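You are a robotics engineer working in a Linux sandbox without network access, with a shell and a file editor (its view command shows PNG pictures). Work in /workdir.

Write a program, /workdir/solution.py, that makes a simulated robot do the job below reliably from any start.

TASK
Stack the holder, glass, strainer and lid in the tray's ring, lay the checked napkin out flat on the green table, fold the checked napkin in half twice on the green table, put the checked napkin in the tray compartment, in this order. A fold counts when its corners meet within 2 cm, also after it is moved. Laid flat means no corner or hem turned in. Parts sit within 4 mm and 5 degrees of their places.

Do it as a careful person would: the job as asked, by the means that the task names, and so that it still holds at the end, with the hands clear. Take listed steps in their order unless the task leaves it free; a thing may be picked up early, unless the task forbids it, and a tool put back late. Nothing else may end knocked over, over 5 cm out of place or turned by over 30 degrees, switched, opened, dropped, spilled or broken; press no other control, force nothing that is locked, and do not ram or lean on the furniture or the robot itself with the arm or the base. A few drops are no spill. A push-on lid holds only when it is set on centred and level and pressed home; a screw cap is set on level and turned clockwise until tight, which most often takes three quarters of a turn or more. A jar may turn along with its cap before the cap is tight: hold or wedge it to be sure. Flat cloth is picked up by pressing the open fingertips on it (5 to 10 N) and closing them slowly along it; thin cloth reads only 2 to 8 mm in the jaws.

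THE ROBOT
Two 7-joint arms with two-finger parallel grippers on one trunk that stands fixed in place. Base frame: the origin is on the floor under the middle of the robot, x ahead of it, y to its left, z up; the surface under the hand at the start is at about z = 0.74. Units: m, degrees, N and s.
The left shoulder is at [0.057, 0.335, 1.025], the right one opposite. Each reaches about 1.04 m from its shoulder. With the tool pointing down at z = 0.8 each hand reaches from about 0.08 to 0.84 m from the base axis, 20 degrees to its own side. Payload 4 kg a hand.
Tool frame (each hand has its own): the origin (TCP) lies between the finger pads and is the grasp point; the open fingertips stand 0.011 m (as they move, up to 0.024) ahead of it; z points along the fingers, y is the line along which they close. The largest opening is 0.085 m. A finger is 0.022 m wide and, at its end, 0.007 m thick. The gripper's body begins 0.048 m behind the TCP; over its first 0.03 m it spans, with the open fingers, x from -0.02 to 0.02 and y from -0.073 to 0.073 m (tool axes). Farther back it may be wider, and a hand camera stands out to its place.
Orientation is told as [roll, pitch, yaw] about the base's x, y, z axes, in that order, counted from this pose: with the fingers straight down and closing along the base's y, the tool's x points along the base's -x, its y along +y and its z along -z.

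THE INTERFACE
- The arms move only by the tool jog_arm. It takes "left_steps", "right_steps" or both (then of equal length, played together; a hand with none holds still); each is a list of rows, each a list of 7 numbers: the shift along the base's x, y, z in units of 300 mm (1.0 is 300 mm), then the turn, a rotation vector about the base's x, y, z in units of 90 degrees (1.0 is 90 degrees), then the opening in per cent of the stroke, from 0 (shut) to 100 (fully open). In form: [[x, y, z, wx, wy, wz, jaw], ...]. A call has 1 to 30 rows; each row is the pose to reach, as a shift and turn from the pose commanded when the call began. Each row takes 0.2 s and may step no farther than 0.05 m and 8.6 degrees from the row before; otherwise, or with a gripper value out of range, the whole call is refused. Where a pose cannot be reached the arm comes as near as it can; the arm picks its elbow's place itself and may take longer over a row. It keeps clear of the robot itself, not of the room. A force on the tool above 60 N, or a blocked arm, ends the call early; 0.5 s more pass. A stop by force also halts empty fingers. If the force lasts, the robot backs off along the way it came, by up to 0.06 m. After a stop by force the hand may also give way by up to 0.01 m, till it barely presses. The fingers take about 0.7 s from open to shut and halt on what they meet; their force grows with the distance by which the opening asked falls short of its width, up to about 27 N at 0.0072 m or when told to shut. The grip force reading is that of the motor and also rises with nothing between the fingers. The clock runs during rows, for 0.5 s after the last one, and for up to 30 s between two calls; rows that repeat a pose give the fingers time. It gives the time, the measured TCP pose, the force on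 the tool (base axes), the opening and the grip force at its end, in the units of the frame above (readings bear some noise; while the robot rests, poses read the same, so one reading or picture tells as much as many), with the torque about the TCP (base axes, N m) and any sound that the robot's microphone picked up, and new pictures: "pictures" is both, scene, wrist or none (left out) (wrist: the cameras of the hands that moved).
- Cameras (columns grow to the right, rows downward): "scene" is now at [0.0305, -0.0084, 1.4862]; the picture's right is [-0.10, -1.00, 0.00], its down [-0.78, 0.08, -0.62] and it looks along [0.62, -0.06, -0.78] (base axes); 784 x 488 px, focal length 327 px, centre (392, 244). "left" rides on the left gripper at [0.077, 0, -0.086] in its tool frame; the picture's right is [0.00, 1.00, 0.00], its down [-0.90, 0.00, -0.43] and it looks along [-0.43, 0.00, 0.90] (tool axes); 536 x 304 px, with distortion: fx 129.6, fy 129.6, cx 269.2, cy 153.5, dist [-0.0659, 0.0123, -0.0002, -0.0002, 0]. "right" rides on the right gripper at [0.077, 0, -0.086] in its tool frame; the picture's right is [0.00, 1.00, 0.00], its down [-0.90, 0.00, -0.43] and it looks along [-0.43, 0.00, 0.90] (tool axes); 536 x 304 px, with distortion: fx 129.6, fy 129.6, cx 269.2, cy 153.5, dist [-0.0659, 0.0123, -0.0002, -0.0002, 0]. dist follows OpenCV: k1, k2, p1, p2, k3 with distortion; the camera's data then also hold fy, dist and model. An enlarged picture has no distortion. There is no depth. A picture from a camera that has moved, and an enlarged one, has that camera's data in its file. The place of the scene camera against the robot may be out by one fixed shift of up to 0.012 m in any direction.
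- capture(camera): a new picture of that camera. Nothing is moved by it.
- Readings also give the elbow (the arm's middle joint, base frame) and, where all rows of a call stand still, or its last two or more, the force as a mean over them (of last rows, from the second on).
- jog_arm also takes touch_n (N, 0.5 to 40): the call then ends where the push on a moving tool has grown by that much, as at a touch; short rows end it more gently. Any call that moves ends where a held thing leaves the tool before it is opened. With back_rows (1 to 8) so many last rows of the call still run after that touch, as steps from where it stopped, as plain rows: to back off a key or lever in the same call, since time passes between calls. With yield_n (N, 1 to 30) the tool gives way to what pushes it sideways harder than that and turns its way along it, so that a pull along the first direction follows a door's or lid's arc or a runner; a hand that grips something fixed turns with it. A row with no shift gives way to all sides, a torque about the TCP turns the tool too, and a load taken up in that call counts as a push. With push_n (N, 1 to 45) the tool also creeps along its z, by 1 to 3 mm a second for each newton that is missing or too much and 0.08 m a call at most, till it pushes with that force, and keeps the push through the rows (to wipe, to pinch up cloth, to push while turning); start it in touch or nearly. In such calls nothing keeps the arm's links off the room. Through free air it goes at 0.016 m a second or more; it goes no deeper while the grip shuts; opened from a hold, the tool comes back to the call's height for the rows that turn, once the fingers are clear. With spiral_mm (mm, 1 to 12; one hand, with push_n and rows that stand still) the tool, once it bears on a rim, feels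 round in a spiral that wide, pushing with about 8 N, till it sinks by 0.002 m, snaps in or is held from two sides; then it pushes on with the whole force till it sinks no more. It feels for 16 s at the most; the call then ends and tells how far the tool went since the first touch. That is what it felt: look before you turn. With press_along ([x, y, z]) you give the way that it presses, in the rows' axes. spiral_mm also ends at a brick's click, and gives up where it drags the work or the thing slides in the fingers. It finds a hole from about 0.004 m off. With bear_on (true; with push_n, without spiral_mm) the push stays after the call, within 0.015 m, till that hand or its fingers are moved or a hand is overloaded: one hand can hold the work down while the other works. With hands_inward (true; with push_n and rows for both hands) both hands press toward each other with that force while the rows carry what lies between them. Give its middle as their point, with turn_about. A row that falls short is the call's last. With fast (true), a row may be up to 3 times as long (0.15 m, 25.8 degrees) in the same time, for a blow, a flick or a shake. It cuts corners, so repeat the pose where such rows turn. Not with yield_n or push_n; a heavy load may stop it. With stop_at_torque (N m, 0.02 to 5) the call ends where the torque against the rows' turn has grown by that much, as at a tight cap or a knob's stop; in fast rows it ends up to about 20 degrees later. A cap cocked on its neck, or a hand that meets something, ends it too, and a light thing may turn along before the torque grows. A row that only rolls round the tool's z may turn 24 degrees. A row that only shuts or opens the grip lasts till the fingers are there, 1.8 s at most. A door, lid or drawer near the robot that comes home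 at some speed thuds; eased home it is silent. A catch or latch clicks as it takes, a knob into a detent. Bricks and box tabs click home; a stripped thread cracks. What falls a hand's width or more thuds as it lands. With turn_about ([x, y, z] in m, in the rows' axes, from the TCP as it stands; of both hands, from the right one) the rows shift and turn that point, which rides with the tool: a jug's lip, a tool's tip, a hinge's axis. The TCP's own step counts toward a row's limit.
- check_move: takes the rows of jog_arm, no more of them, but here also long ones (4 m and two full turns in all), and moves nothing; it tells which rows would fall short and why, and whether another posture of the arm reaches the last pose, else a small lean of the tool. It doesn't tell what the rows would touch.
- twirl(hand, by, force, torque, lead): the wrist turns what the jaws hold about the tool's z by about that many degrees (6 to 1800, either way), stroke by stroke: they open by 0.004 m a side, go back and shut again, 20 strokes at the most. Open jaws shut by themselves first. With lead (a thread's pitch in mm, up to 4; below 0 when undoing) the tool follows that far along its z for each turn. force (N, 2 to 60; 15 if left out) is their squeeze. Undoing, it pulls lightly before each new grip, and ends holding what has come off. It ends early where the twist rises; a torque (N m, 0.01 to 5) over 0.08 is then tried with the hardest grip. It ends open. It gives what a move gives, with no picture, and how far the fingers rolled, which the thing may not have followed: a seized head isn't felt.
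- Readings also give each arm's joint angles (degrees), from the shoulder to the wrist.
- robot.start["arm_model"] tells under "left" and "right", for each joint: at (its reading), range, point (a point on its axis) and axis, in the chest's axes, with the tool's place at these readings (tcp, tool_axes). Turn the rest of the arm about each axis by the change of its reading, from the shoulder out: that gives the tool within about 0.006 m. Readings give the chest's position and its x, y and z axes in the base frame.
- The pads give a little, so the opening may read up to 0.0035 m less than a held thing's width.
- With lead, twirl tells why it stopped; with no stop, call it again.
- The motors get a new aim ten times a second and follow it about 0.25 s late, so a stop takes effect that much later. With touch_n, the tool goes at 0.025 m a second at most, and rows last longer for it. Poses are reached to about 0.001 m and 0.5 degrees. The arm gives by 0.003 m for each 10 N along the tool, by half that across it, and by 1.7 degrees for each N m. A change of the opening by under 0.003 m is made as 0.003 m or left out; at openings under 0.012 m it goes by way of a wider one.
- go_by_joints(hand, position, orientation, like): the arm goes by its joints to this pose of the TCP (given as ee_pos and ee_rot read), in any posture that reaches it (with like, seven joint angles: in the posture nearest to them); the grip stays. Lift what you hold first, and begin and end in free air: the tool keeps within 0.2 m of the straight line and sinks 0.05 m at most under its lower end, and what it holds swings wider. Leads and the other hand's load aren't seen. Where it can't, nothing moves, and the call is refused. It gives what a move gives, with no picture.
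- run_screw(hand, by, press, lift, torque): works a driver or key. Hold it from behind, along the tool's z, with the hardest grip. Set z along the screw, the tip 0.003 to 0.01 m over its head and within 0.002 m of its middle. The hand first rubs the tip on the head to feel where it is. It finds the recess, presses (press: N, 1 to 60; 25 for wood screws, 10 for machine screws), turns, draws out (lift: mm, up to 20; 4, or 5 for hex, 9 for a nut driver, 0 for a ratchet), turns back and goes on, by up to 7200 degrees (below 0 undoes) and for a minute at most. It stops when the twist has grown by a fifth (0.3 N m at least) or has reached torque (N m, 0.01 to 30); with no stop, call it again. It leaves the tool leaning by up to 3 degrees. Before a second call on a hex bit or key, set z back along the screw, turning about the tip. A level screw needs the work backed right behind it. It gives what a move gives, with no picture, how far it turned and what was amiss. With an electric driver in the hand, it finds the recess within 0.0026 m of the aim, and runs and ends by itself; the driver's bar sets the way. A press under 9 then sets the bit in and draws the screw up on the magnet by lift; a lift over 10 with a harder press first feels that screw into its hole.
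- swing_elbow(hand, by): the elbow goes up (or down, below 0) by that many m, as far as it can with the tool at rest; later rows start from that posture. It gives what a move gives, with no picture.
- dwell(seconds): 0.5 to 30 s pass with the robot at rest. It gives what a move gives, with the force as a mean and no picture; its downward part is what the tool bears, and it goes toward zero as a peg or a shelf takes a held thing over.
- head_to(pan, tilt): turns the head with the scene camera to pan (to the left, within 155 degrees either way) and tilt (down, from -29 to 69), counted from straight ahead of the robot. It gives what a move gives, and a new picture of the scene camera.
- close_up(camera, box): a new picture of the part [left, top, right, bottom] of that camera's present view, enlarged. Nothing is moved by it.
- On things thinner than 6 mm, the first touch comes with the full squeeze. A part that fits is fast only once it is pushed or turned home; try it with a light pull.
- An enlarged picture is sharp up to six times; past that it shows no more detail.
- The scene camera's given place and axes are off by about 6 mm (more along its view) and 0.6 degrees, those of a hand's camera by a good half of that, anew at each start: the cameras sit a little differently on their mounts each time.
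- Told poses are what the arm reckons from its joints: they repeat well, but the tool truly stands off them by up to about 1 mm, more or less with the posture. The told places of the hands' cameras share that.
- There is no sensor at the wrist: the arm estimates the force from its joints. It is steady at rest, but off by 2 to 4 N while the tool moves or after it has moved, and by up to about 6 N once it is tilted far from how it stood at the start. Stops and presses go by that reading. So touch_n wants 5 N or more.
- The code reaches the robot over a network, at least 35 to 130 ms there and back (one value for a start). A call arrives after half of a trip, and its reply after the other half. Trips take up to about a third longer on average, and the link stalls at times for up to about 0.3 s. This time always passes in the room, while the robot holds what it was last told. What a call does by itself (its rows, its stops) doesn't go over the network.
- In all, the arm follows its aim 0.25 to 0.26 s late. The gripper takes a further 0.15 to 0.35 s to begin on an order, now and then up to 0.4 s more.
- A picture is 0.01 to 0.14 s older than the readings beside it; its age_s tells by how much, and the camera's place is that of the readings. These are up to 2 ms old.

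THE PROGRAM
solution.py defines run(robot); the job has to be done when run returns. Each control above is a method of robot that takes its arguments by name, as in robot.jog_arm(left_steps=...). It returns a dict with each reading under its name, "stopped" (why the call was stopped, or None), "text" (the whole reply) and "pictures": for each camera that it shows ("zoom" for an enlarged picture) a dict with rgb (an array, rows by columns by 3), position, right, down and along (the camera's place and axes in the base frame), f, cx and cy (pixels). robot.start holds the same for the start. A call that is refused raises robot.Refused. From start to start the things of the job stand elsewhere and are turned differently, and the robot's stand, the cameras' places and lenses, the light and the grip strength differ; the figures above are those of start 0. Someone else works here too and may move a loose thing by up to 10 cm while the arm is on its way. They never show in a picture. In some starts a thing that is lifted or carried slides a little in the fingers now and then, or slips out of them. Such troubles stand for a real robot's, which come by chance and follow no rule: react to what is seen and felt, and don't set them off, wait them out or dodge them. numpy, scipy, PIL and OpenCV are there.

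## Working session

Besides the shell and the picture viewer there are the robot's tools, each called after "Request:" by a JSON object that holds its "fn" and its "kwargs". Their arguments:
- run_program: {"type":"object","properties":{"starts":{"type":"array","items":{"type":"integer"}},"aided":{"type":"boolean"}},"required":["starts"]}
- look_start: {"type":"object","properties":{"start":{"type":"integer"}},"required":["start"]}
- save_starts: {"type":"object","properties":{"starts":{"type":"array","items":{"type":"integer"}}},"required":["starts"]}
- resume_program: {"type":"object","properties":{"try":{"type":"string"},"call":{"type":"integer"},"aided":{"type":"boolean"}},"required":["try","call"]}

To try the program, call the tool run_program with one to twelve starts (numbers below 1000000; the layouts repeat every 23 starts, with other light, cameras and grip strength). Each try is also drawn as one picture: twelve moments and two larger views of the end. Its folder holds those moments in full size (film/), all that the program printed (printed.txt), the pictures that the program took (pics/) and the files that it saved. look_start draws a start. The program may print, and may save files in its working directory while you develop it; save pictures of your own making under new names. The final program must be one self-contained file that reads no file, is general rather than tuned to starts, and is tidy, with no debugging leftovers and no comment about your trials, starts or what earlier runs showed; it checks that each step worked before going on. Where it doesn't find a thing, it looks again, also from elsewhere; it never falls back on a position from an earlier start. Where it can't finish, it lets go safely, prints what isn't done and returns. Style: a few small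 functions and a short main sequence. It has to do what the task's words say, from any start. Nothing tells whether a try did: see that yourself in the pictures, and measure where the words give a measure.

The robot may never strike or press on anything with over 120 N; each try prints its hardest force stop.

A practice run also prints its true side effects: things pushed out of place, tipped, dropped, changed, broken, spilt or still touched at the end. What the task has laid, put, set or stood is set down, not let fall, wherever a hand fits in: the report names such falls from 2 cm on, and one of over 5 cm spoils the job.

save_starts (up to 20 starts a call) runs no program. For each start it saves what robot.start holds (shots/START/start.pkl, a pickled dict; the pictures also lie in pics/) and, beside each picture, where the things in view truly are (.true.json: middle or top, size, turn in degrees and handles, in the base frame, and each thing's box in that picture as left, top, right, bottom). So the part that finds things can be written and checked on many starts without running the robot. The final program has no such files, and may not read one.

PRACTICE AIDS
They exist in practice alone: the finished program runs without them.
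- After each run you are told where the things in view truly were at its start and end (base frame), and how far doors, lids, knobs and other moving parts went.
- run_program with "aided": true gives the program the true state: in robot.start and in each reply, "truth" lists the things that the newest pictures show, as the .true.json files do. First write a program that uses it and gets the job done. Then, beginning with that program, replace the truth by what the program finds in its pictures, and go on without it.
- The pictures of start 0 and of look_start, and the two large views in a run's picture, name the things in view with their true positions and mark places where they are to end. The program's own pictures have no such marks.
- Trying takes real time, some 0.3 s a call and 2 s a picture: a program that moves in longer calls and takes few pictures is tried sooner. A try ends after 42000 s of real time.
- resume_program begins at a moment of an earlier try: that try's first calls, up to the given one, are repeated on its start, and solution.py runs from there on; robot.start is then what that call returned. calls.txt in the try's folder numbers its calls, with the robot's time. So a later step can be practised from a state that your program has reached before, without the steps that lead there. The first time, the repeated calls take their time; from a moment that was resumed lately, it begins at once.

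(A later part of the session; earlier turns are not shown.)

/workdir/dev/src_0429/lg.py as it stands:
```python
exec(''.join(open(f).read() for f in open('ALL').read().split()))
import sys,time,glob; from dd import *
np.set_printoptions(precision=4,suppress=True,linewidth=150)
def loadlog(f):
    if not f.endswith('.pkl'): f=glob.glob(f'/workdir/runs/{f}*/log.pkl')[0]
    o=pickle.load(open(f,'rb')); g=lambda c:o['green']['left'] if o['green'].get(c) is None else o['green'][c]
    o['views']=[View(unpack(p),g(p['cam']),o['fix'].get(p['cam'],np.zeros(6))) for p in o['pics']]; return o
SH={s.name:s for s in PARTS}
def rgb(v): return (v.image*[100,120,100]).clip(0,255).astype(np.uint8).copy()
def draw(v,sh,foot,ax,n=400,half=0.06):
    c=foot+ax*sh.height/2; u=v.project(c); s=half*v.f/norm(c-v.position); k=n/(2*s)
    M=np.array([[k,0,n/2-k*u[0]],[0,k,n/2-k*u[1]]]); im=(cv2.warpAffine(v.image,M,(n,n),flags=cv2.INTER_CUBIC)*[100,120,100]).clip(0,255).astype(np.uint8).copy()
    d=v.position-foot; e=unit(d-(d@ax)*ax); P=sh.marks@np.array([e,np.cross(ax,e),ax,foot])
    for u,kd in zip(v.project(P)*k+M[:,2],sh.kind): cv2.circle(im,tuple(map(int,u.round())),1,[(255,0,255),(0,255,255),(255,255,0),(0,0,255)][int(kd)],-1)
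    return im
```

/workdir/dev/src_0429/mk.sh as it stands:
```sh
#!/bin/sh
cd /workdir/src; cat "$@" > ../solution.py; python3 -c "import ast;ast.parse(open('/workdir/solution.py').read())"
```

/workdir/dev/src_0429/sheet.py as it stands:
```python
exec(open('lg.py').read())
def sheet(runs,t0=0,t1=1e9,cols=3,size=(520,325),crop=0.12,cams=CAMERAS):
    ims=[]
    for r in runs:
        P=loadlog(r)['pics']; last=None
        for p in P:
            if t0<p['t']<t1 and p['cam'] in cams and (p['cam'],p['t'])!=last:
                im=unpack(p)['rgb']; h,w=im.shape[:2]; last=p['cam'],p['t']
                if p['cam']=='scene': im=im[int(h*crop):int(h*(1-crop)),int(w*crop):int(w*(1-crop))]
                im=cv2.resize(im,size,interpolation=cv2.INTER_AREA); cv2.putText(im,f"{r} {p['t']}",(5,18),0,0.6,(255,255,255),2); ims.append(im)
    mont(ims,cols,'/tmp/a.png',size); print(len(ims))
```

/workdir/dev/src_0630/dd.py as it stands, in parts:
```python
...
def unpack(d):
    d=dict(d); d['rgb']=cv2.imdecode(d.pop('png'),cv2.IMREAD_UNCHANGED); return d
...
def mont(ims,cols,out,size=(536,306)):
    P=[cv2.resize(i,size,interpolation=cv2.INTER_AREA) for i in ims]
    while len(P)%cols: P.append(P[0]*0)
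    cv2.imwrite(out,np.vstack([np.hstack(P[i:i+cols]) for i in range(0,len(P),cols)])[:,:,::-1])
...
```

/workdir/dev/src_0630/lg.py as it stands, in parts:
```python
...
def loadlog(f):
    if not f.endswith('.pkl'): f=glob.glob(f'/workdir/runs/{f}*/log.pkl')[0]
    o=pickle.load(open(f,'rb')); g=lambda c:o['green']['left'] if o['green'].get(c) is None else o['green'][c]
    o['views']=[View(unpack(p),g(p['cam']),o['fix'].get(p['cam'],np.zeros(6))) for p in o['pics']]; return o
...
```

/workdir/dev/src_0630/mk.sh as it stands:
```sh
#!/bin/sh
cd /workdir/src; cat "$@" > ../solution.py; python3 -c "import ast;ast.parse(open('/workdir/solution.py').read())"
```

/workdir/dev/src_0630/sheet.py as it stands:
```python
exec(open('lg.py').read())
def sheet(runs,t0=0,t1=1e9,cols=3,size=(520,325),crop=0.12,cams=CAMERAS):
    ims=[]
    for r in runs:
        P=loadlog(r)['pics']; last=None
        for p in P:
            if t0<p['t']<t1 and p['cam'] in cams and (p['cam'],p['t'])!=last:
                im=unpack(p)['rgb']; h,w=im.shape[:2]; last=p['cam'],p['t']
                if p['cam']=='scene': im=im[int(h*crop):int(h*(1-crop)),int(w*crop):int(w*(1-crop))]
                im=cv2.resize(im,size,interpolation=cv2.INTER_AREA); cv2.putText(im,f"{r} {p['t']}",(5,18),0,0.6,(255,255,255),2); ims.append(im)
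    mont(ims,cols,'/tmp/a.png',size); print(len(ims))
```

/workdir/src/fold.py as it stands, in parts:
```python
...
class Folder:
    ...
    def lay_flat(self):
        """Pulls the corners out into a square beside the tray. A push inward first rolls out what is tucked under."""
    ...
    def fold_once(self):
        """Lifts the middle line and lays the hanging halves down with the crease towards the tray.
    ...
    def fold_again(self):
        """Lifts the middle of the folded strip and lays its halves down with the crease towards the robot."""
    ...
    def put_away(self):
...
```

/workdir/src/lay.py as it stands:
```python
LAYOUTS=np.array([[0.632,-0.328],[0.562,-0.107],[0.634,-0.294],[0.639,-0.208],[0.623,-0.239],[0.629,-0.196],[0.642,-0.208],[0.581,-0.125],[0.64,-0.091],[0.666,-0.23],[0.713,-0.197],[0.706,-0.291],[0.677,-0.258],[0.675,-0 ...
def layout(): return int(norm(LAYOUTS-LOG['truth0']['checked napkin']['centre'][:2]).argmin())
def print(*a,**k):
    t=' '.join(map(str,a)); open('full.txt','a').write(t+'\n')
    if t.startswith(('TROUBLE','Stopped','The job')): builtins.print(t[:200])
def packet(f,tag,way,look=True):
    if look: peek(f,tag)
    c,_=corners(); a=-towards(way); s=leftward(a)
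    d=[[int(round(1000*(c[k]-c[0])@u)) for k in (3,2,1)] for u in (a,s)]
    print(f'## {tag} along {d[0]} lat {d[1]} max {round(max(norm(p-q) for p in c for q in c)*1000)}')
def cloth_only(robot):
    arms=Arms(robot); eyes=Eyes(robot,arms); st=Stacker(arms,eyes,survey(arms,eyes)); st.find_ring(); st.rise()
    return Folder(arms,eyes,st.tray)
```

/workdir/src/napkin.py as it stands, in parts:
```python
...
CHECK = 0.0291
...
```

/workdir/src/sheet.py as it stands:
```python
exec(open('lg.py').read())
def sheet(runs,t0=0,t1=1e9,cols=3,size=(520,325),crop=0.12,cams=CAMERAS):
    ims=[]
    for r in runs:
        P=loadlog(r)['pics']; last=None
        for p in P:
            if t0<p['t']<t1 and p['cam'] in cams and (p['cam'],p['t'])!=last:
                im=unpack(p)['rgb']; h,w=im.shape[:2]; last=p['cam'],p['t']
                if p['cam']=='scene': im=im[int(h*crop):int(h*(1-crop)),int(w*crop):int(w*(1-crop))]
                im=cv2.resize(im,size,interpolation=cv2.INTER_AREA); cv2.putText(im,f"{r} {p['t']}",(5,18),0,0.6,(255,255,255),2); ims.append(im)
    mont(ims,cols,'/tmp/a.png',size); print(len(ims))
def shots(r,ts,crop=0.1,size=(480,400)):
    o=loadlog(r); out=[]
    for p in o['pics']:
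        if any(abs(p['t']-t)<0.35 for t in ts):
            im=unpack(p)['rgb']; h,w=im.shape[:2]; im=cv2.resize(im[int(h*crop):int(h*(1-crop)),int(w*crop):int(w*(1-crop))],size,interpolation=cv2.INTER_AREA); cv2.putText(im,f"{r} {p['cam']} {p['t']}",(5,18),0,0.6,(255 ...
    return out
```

View /tmp/a.png

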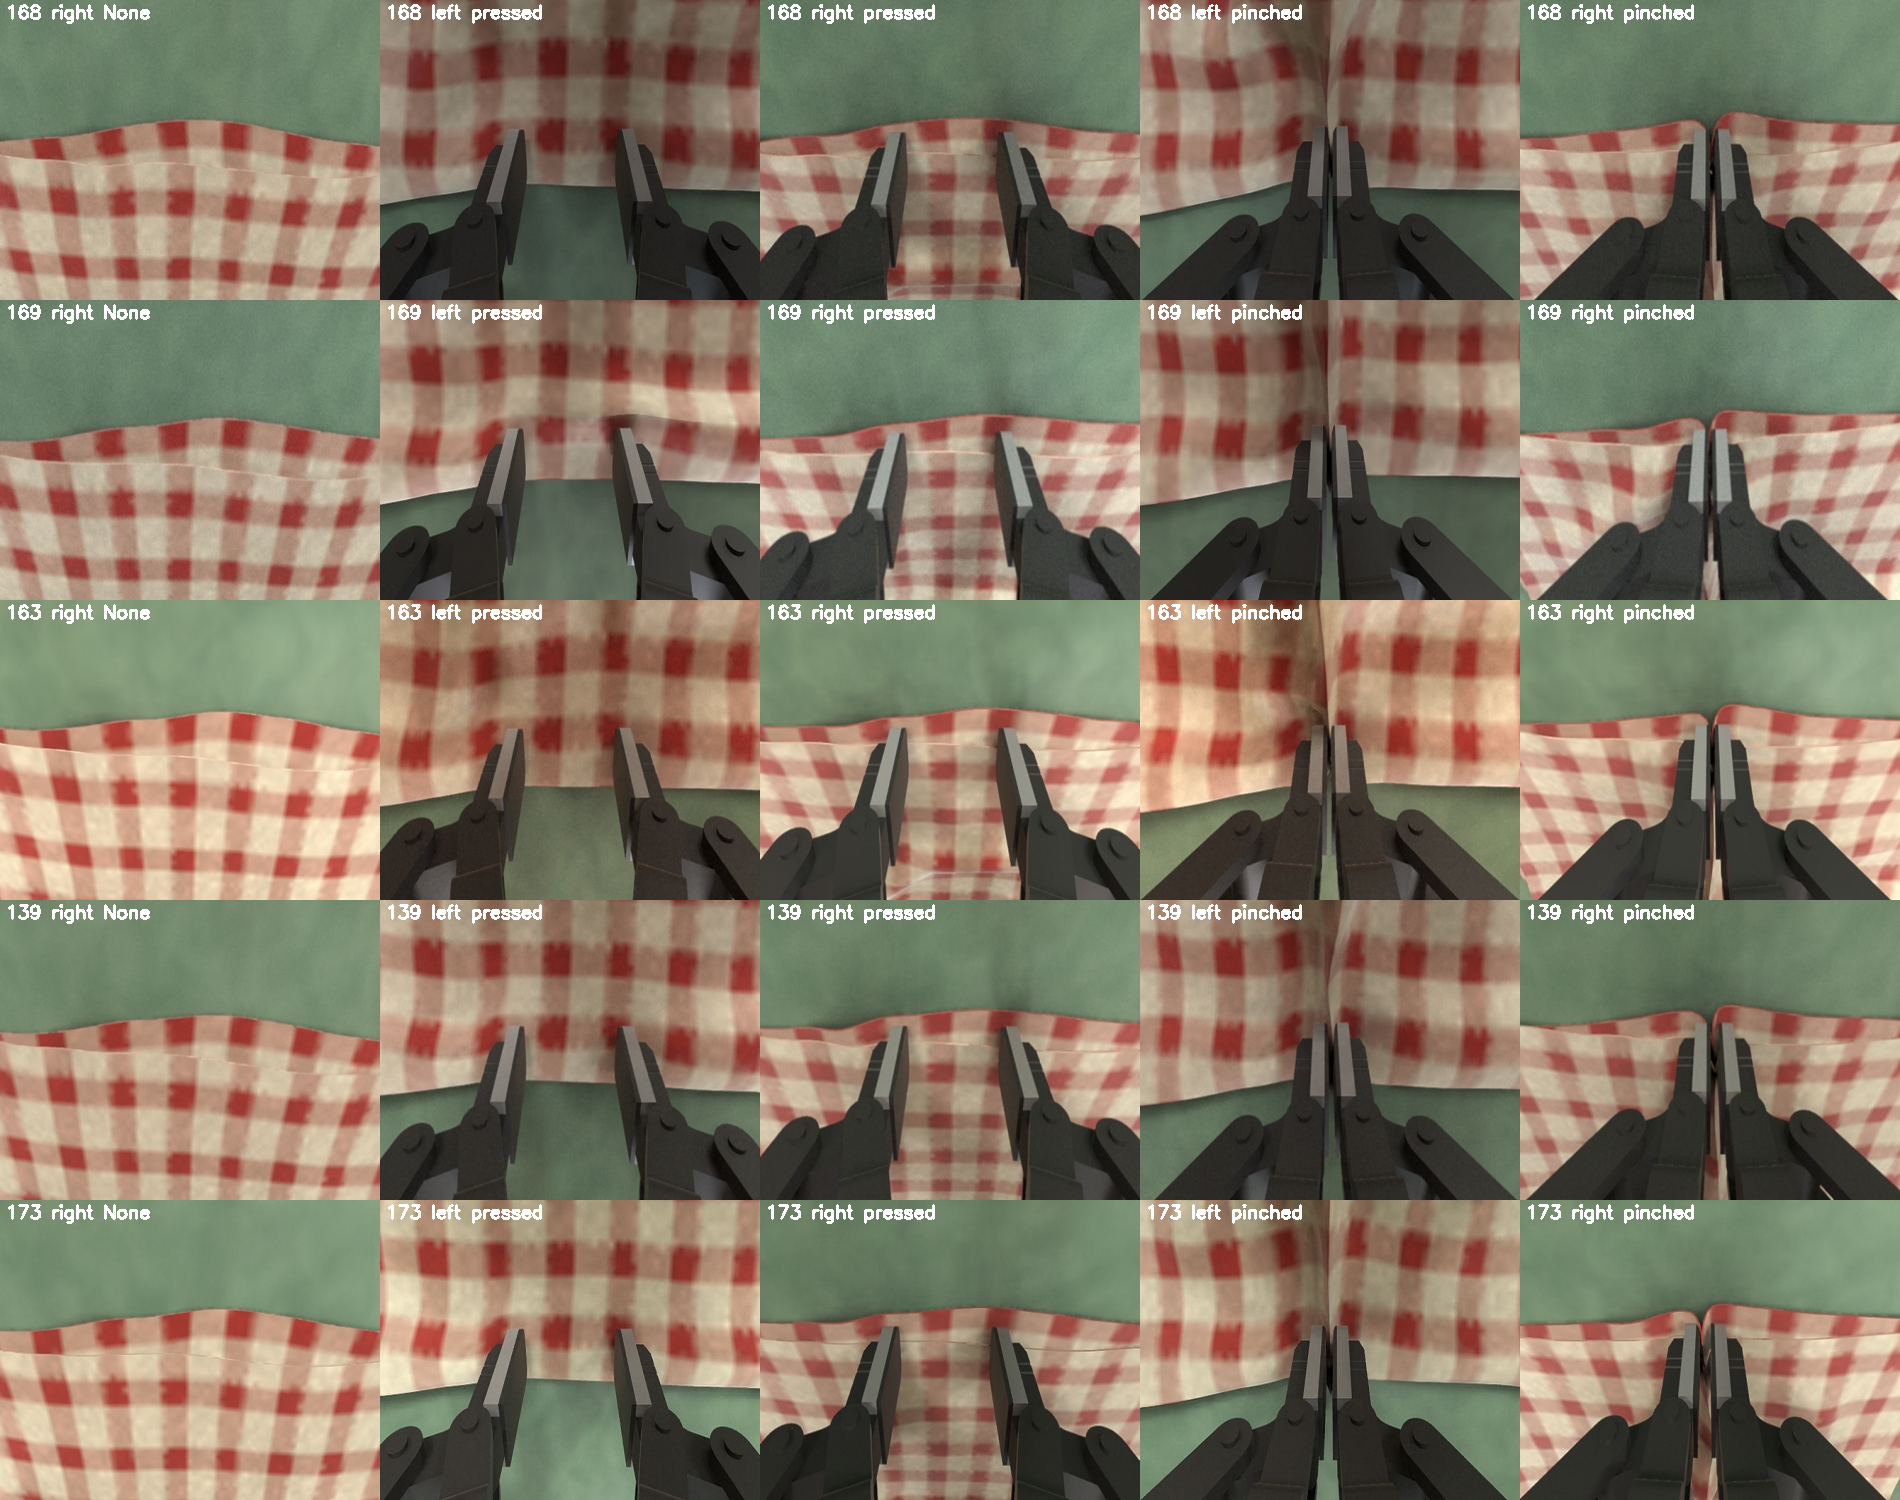

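```bash
cd /workdir/src; cat > tb.py <<'EOF'
import glob,re,sys,numpy as np
np.set_printoptions(linewidth=200)
def vecs(l): return np.array([eval(x) for x in re.findall(r'\[[^\[\]]*\]',l)])
def load(d):
    L=open(d+'/full.txt').read().split('\n'); o={}
    i=[k for k,l in enumerate(L) if l.startswith('>> fold_once')]
    if not i: return None
    o['f1']=vecs(L[i[0]]); rest=L[i[0]:]
    g=lambda p:[l for l in rest if p in l]
    if not g('>> hang') or not g('>> fold_again'): return None
    o['hang']=vecs(g('>> hang')[-1]); o['f2']=vecs(g('>> fold_again')[0])
    o['w']=[round(x[0]*1e4) for x in eval(g('grips')[-1].split('grips')[1])]; o['g']=round(max(x[1] for x in eval(g('grips')[-1].split('grips')[1])))
    o['pin']=eval(g('      along')[0].split('along')[1]); o['top']=re.search(r'top ([\d.]+)',g('pinched true')[0]).group(1)
    o['top1']=re.search(r'top ([\d.]+)',[l for l in L[:i[0]] if 'look true' in l][-1]).group(1)
    fin=g('>> put_away') or g('## final'); o['fin']=fin[0].split('max')[1] if fin else '-'
    return o
if __name__=='__main__':
    for p in sys.argv[1:]:
        for d in sorted(glob.glob(f'/workdir/runs/{p}*')):
            o=load(d)
            if o: print(d[14:].replace('start',''),'f1y',o['f1'][:2,1],'top',o['top1'],o['top'],'w',o['w'],o['g'],'pin',np.int0(o['pin']) if 0 else [int(x) for x in o['pin']],'hang dz',o['hang'][:2,2],'dy',o['hang'][:2,1],'sep',o['hang'][2,0],'f2 al',o['f2'][:2,0],o['f2'][2,0],'fin',o['fin'])
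EOF
python3 tb.py 074 080 081 082; python3 - <<'EOF'
exec(open('/workdir/src/sheet.py').read())
import re
ims=[]
for r in ['082_start169','082_start163','082_start139','082_start173','081_start165']:
    txt=open(f'/workdir/runs/{r}/full.txt').read()
    t=float(re.findall(r'([\d.]+) hang true',txt)[-1]); t2=float(re.search(r'([\d.]+) == fold_again',txt).group(1)); t0=float(re.findall(r'([\d.]+) pinched true',txt)[1])
    P=loadlog(r)['pics']
    for tt,(a,b,c,d) in ((t0,(.1,.9,.3,1)),(t,(.1,.9,.3,1)),(t2,(.1,.9,.2,1))):
        p=[p for p in P if abs(p['t']-tt)<0.2 and p['cam']=='scene'][0]; im=unpack(p)['rgb']; h,w=im.shape[:2]
        n=np.array(p['truth']['checked napkin']['box']) if 'box' in p['truth'].get('checked napkin',{}) else None
        if n is not None:
            cx,cy=(n[:2]+n[2:])/2; s=max(n[2:]-n[:2])*0.6; im=cv2.warpAffine(im,np.array([[200/s,0,200-cx*200/s],[0,200/s,180-cy*200/s]]),(400,360))
        im=cv2.resize(im,(400,360),interpolation=cv2.INTER_AREA); cv2.putText(im,f"{r} {p['t']}",(5,18),0,0.6,(255,255,255),2); ims.append(im)
ims=[ims[3*i+j] for j in range(3) for i in range(5)]
mont(ims,5,'/tmp/a.png',(400,360))
EOF
```

```text
074_117 f1y [-4  1] top 0.754 0.769 w [25, 28] 36 pin [-141, 140, 143, -141] hang dz [-8 -5] dy [-3  9] sep 19 f2 al [12  1] 11 fin  9
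080_139 f1y [-4  1] top 0.759 0.769 w [17, 24] 24 pin [-145, 142, 144, -142] hang dz [-4 -4] dy [ 0 -7] sep 42 f2 al [5 6] 5 fin  20
080_36 f1y [-1 -1] top 0.756 0.775 w [16, 23] 44 pin [-141, 143, 146, -140] hang dz [-2 -5] dy [-13  -7] sep 26 f2 al [9 3] 13 fin  20
080_42 f1y [-4  1] top 0.754 0.766 w [24, 29] 38 pin [-141, 142, 139, -143] hang dz [-4 -2] dy [-9  4] sep 16 f2 al [ 7 -1] 9 fin  12
081_161 f1y [-3  2] top 0.754 0.768 w [29, 32] 29 pin [-143, 140, 144, -140] hang dz [-3 -6] dy [1 7] sep 20 f2 al [3 1] 5 fin  14
081_163 f1y [-8 -3] top 0.755 0.765 w [17, 23] 38 pin [-138, 141, 144, -139] hang dz [-7 -2] dy [-7  2] sep 16 f2 al [13 -1] 15 fin  16
081_164 f1y [-7  4] top 0.759 0.769 w [23, 52] 28 pin [-140, 143, 144, -140] hang dz [-6 -4] dy [-3  8] sep 14 f2 al [11  5] 7 fin  18
081_165 f1y [1 0] top 0.754 0.767 w [24, 36] 37 pin [-146, 140, 138, -144] hang dz [-2 -5] dy [-3  8] sep 28 f2 al [4 1] 3 fin  13
081_166 f1y [-2  2] top 0.754 0.768 w [29, 32] 22 pin [-143, 140, 145, -140] hang dz [-1 -8] dy [2 9] sep 31 f2 al [2 6] -1 fin  15
081_167 f1y [-3  3] top 0.755 0.768 w [29, 36] 25 pin [-146, 137, 138, -144] hang dz [-3 -5] dy [-1 10] sep 30 f2 al [6 1] 6 fin  12
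081_168 f1y [-5  3] top 0.764 0.758 w [24, 36] 25 pin [-147, 148, 151, -143] hang dz [-10  -8] dy [11 11] sep 6 f2 al [14  4] 21 fin  32
081_169 f1y [-6  3] top 0.755 0.765 w [16, 16] 42 pin [-142, 135, 142, -141] hang dz [ 2 -1] dy [-11  -5] sep 47 f2 al [-3 -9] 3 fin  27
081_171 f1y [1 0] top 0.754 0.765 w [38, 48] 6 pin [-142, 142, 141, -144] hang dz [-7 -5] dy [2 9] sep 17 f2 al [12  4] 8 fin  8
081_172 f1y [-2  0] top 0.753 0.766 w [25, 32] 33 pin [-141, 141, 140, -145] hang dz [-6 -6] dy [-5  7] sep 26 f2 al [11  4] 9 fin  11
081_173 f1y [-17   0] top 0.76 0.791 w [16, 19] 38 pin [-133, 123, 146, -139] hang dz [-22 -11] dy [-15 -33] sep 28 f2 al [20 -5] 29 fin  67
082_139 f1y [-6  3] top 0.755 0.768 w [24, 19] 24 pin [-144, 139, 145, -139] hang dz [-14 -21] dy [ 8 20] sep 25 f2 al [17 14] 5 fin  25
082_163 f1y [-7  2] top 0.758 0.77 w [17, 20] 38 pin [-139, 142, 148, -138] hang dz [ -7 -11] dy [-10  10] sep 21 f2 al [16  7] 11 fin  23
082_164 f1y [-3  1] top 0.754 0.769 w [40, 32] 29 pin [-140, 146, 146, -138] hang dz [-4 -9] dy [-1  6] sep 28 f2 al [10  4] 9 fin  14
082_168 f1y [-4  1] top 0.758 0.774 w [20, 24] 25 pin [-142, 142, 147, -135] hang dz [-1 -5] dy [-3  0] sep 55 f2 al [13  0] 3 fin  26
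082_169 f1y [-12   2] top 0.759 0.767 w [24, 16] 42 pin [-140, 138, 146, -139] hang dz [-23 -19] dy [11 19] sep 58 f2 al [27 11] 18 fin  33
082_170 f1y [-7  1] top 0.758 0.764 w [16, 21] 36 pin [-142, 138, 146, -140] hang dz [ -3 -13] dy [-8  9] sep 18 f2 al [10  4] 0 fin  18
082_173 f1y [-4  1] top 0.755 0.767 w [32, 53] 7 pin [-142, 144, 146, -143] hang dz [-6 -4] dy [-4  7] sep 17 f2 al [9 3] 6 fin  8
082_36 f1y [-6  0] top 0.758 0.772 w [16, 23] 41 pin [-141, 140, 145, -139] hang dz [-5 -5] dy [-11   2] sep 12 f2 al [14  4] 11 fin  21
```

View /tmp/a.png

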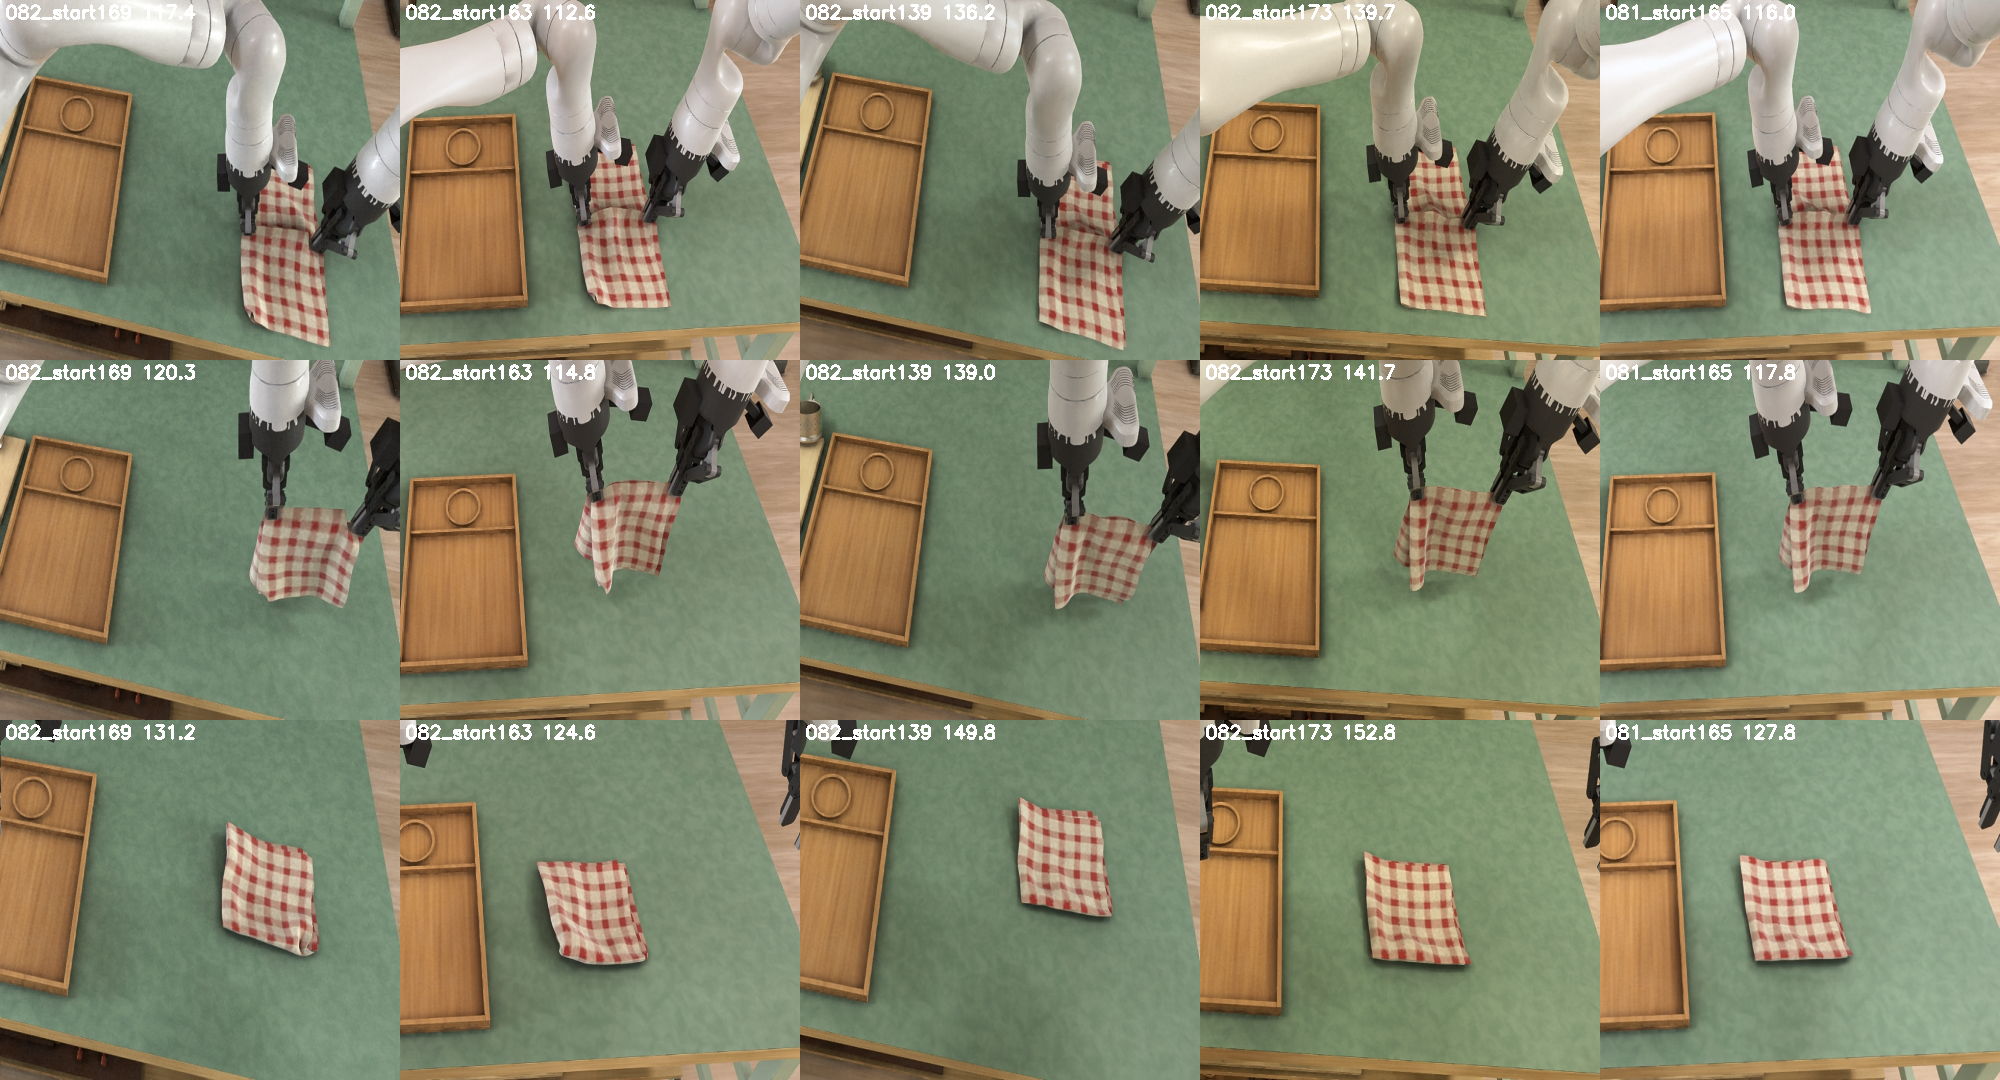

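```bash
cd /workdir/src; cat > tb1.py <<'EOF'
import glob,re,sys,numpy as np
from tb import vecs
for p in sys.argv[1:]:
    for d in sorted(glob.glob(f'/workdir/runs/{p}*')):
        L=open(d+'/full.txt').read().split('\n'); i=[k for k,l in enumerate(L) if l.startswith('>> fold_once')]
        if not i: continue
        A=L[:i[0]+1]; g=lambda p:[l for l in A if p in l][-1]
        h=vecs(g('>> hang')); f=vecs(A[-1]); pin=eval(g('      along').split('along')[1])
        front=re.search(r'front ([\d.]+) left (\S+)',g('front ')).groups()
        lay=[l for l in L if l.startswith('## layout')]
        print(d[14:].replace('start',''),'fr %.3f %.2f'%tuple(map(float,front)),'drift',g(' pinch ').split('drift')[1],'pin',int(-pin[0]-pin[3]),int(-pin[1]-pin[2]),'ptop',re.search(r'top ([\d.]+)',g('pinched true')).group(1),'g',round(eval(g('grips').split('grips')[1])[0][1]),'hang',h[0],h[1],'f1',f[0,:2],f[1,:2],'top',re.search(r'top ([\d.]+)',g('look true')).group(1), lay[0][10:] if lay and '-v' in sys.argv else '')
EOF
python3 tb1.py 074 080 081 082
```

```text
074_117 fr 0.422 -0.07 drift  [3.0, 1.2] pin -1 -7 ptop 0.764 g 36 hang [ 0  0 -2] [ 0  0 -3] f1 [ 0 -4] [3 1] top 0.754 
074_138 fr 0.374 -0.12 drift  [0.1, 1.4] pin -4 -7 ptop 0.76 g 34 hang [-1 -3 -4] [-2 -3  4] f1 [ 3 -7] [3 3] top 0.759 
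080_139 fr 0.322 0.08 drift  [0.8, 0.2] pin -3 -5 ptop 0.761 g 24 hang [19 -6 -5] [-1 -3  2] f1 [ 1 -4] [2 1] top 0.759 
080_36 fr 0.422 0.08 drift  [1.6, 0.0] pin 2 -6 ptop 0.766 g 44 hang [ 0 -3  0] [ 6  1 -2] f1 [ 1 -1] [ 3 -1] top 0.756 
080_42 fr 0.322 -0.02 drift  [1.6, 0.5] pin 1 -10 ptop 0.761 g 38 hang [ 1  1 -4] [ 6  5 -2] f1 [-3 -4] [-3  1] top 0.754 
081_161 fr 0.374 -0.12 drift  [1.2, 0.1] pin -3 -16 ptop 0.758 g 29 hang [2 0 4] [2 0 0] f1 [ 1 -3] [5 2] top 0.754 
081_163 fr 0.424 -0.07 drift  [0.4, 1.6] pin -4 -28 ptop 0.768 g 38 hang [ 2  3 -2] [ 5  0 -5] f1 [-1 -8] [ 4 -3] top 0.755 
081_164 fr 0.372 -0.02 drift  [-0.2, 1.0] pin -5 -13 ptop 0.764 g 29 hang [ 5  0 -9] [0 0 4] f1 [-1 -7] [4 4] top 0.759 
081_165 fr 0.422 -0.07 drift  [2.3, 1.2] pin 0 -6 ptop 0.761 g 36 hang [ 1 -1 -1] [ 3  5 -4] f1 [-1  1] [0 0] top 0.754 
081_166 fr 0.372 0.03 drift  [2.1, -0.2] pin 1 -2 ptop 0.76 g 22 hang [-2 -9 -2] [-3 -5  2] f1 [ 5 -2] [6 2] top 0.754 
081_167 fr 0.424 -0.02 drift  [0.8, 1.3] pin -4 -3 ptop 0.762 g 25 hang [ 0 -1 -3] [ 0 -1  1] f1 [ 1 -3] [1 3] top 0.755 
081_168 fr 0.374 0.08 drift  [1.5, -0.0] pin -3 -2 ptop 0.762 g 25 hang [ 0 -1 -6] [ 4 -6  2] f1 [ 0 -5] [7 3] top 0.764 
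081_169 fr 0.374 0.08 drift  [0.5, 0.1] pin -5 0 ptop 0.758 g 42 hang [-2 -3  1] [ 3 -7  4] f1 [ 3 -6] [11  3] top 0.755 
081_170 fr 0.372 -0.02 drift  [1.7, 0.4] pin -2 -3 ptop 0.761 g 36 hang [ 1 -6 -2] [-6 -9  3] f1 [ 7 -7] [13  4] top 0.755 
081_171 fr 0.422 -0.02 drift  [1.8, 0.7] pin -2 -3 ptop 0.763 g 30 hang [ 1  3 -4] [3 2 0] f1 [-4  1] [1 0] top 0.754 
081_172 fr 0.422 -0.07 drift  [-0.2, 1.7] pin -3 -13 ptop 0.76 g 33 hang [ 1  3 -3] [ 1 -1  1] f1 [-5 -2] [0 0] top 0.753 
081_173 fr 0.424 -0.02 drift  [0.5, 0.4] pin -7 -6 ptop 0.758 g 38 hang [11  2 -9] [ 0 -1  1] f1 [ -2 -17] [5 0] top 0.76 
082_139 fr 0.322 0.08 drift  [0.5, -0.4] pin -7 -2 ptop 0.762 g 24 hang [ 0 -2  3] [-1 -2  1] f1 [ 1 -6] [4 3] top 0.755 
082_163 fr 0.424 -0.07 drift  [0.0, 1.0] pin -5 -12 ptop 0.766 g 38 hang [ 6  0 -4] [ 0 -2  0] f1 [-2 -7] [3 2] top 0.758 
082_164 fr 0.372 -0.02 drift  [0.3, 0.4] pin 3 -10 ptop 0.76 g 28 hang [ 0 -1 -2] [ 0 -1  0] f1 [ 0 -3] [0 1] top 0.754 
082_168 fr 0.372 0.08 drift  [0.1, -0.4] pin -5 -10 ptop 0.758 g 25 hang [ -2 -10  -4] [ 0 -4  1] f1 [ 5 -4] [4 1] top 0.758 
082_169 fr 0.374 0.08 drift  [-0.2, 0.2] pin -6 -8 ptop 0.757 g 42 hang [11 -3 -9] [-2 -4  0] f1 [  1 -12] [5 2] top 0.759 
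082_170 fr 0.372 -0.02 drift  [0.6, -0.2] pin -6 -4 ptop 0.757 g 36 hang [16 -5 -7] [-4 -7  3] f1 [ 3 -7] [8 1] top 0.758 
082_173 fr 0.424 -0.02 drift  [0.7, 0.6] pin -2 -11 ptop 0.763 g 37 hang [ 2  3 -4] [ 1  0 -2] f1 [-5 -4] [3 1] top 0.755 
082_36 fr 0.422 0.08 drift  [0.8, 0.2] pin -5 -7 ptop 0.762 g 43 hang [ 1 -1 -6] [-3 -4 -1] f1 [-1 -6] [5 0] top 0.758 
```

```bash
cd /workdir/src; cat > xe.py <<'EOF'
def dev(robot):
    L=layout(); k=[7,8,9,12,2,1,13,3,14,15,16,18].index(L)
    v=dict(bias=[-1.2,0][k%2],arc=k//2%2); print('## layout',L,v)
    f=cloth_only(robot); f.lay_flat(); m=f.marks; f.marks=m[0]+(2.5+v['bias'])/1000/CHECK,m[1]; f.fold_once(); f.marks=m
    pi,ta=f.pinch,f.take_across
    def p3(holds,*a,**k):
        r=pi(holds,*a,**k)
        if len(holds)==1: packet(f,'scooped',180,False)
        return r
    f.pinch=p3
    if not v['arc']: f.take_across=lambda e,m,i,p,j,creased:ta(e,m,(0.004,0.004),p,j)
    try: f.fold_again()
    finally: packet(f,'fold2',180,False)
    try: f.put_away()
    finally: packet(f,'final',85,False)
EOF
./mk.sh $(cat ALL) dbg.py lay.py xe.py
```

```text
(no output)
```

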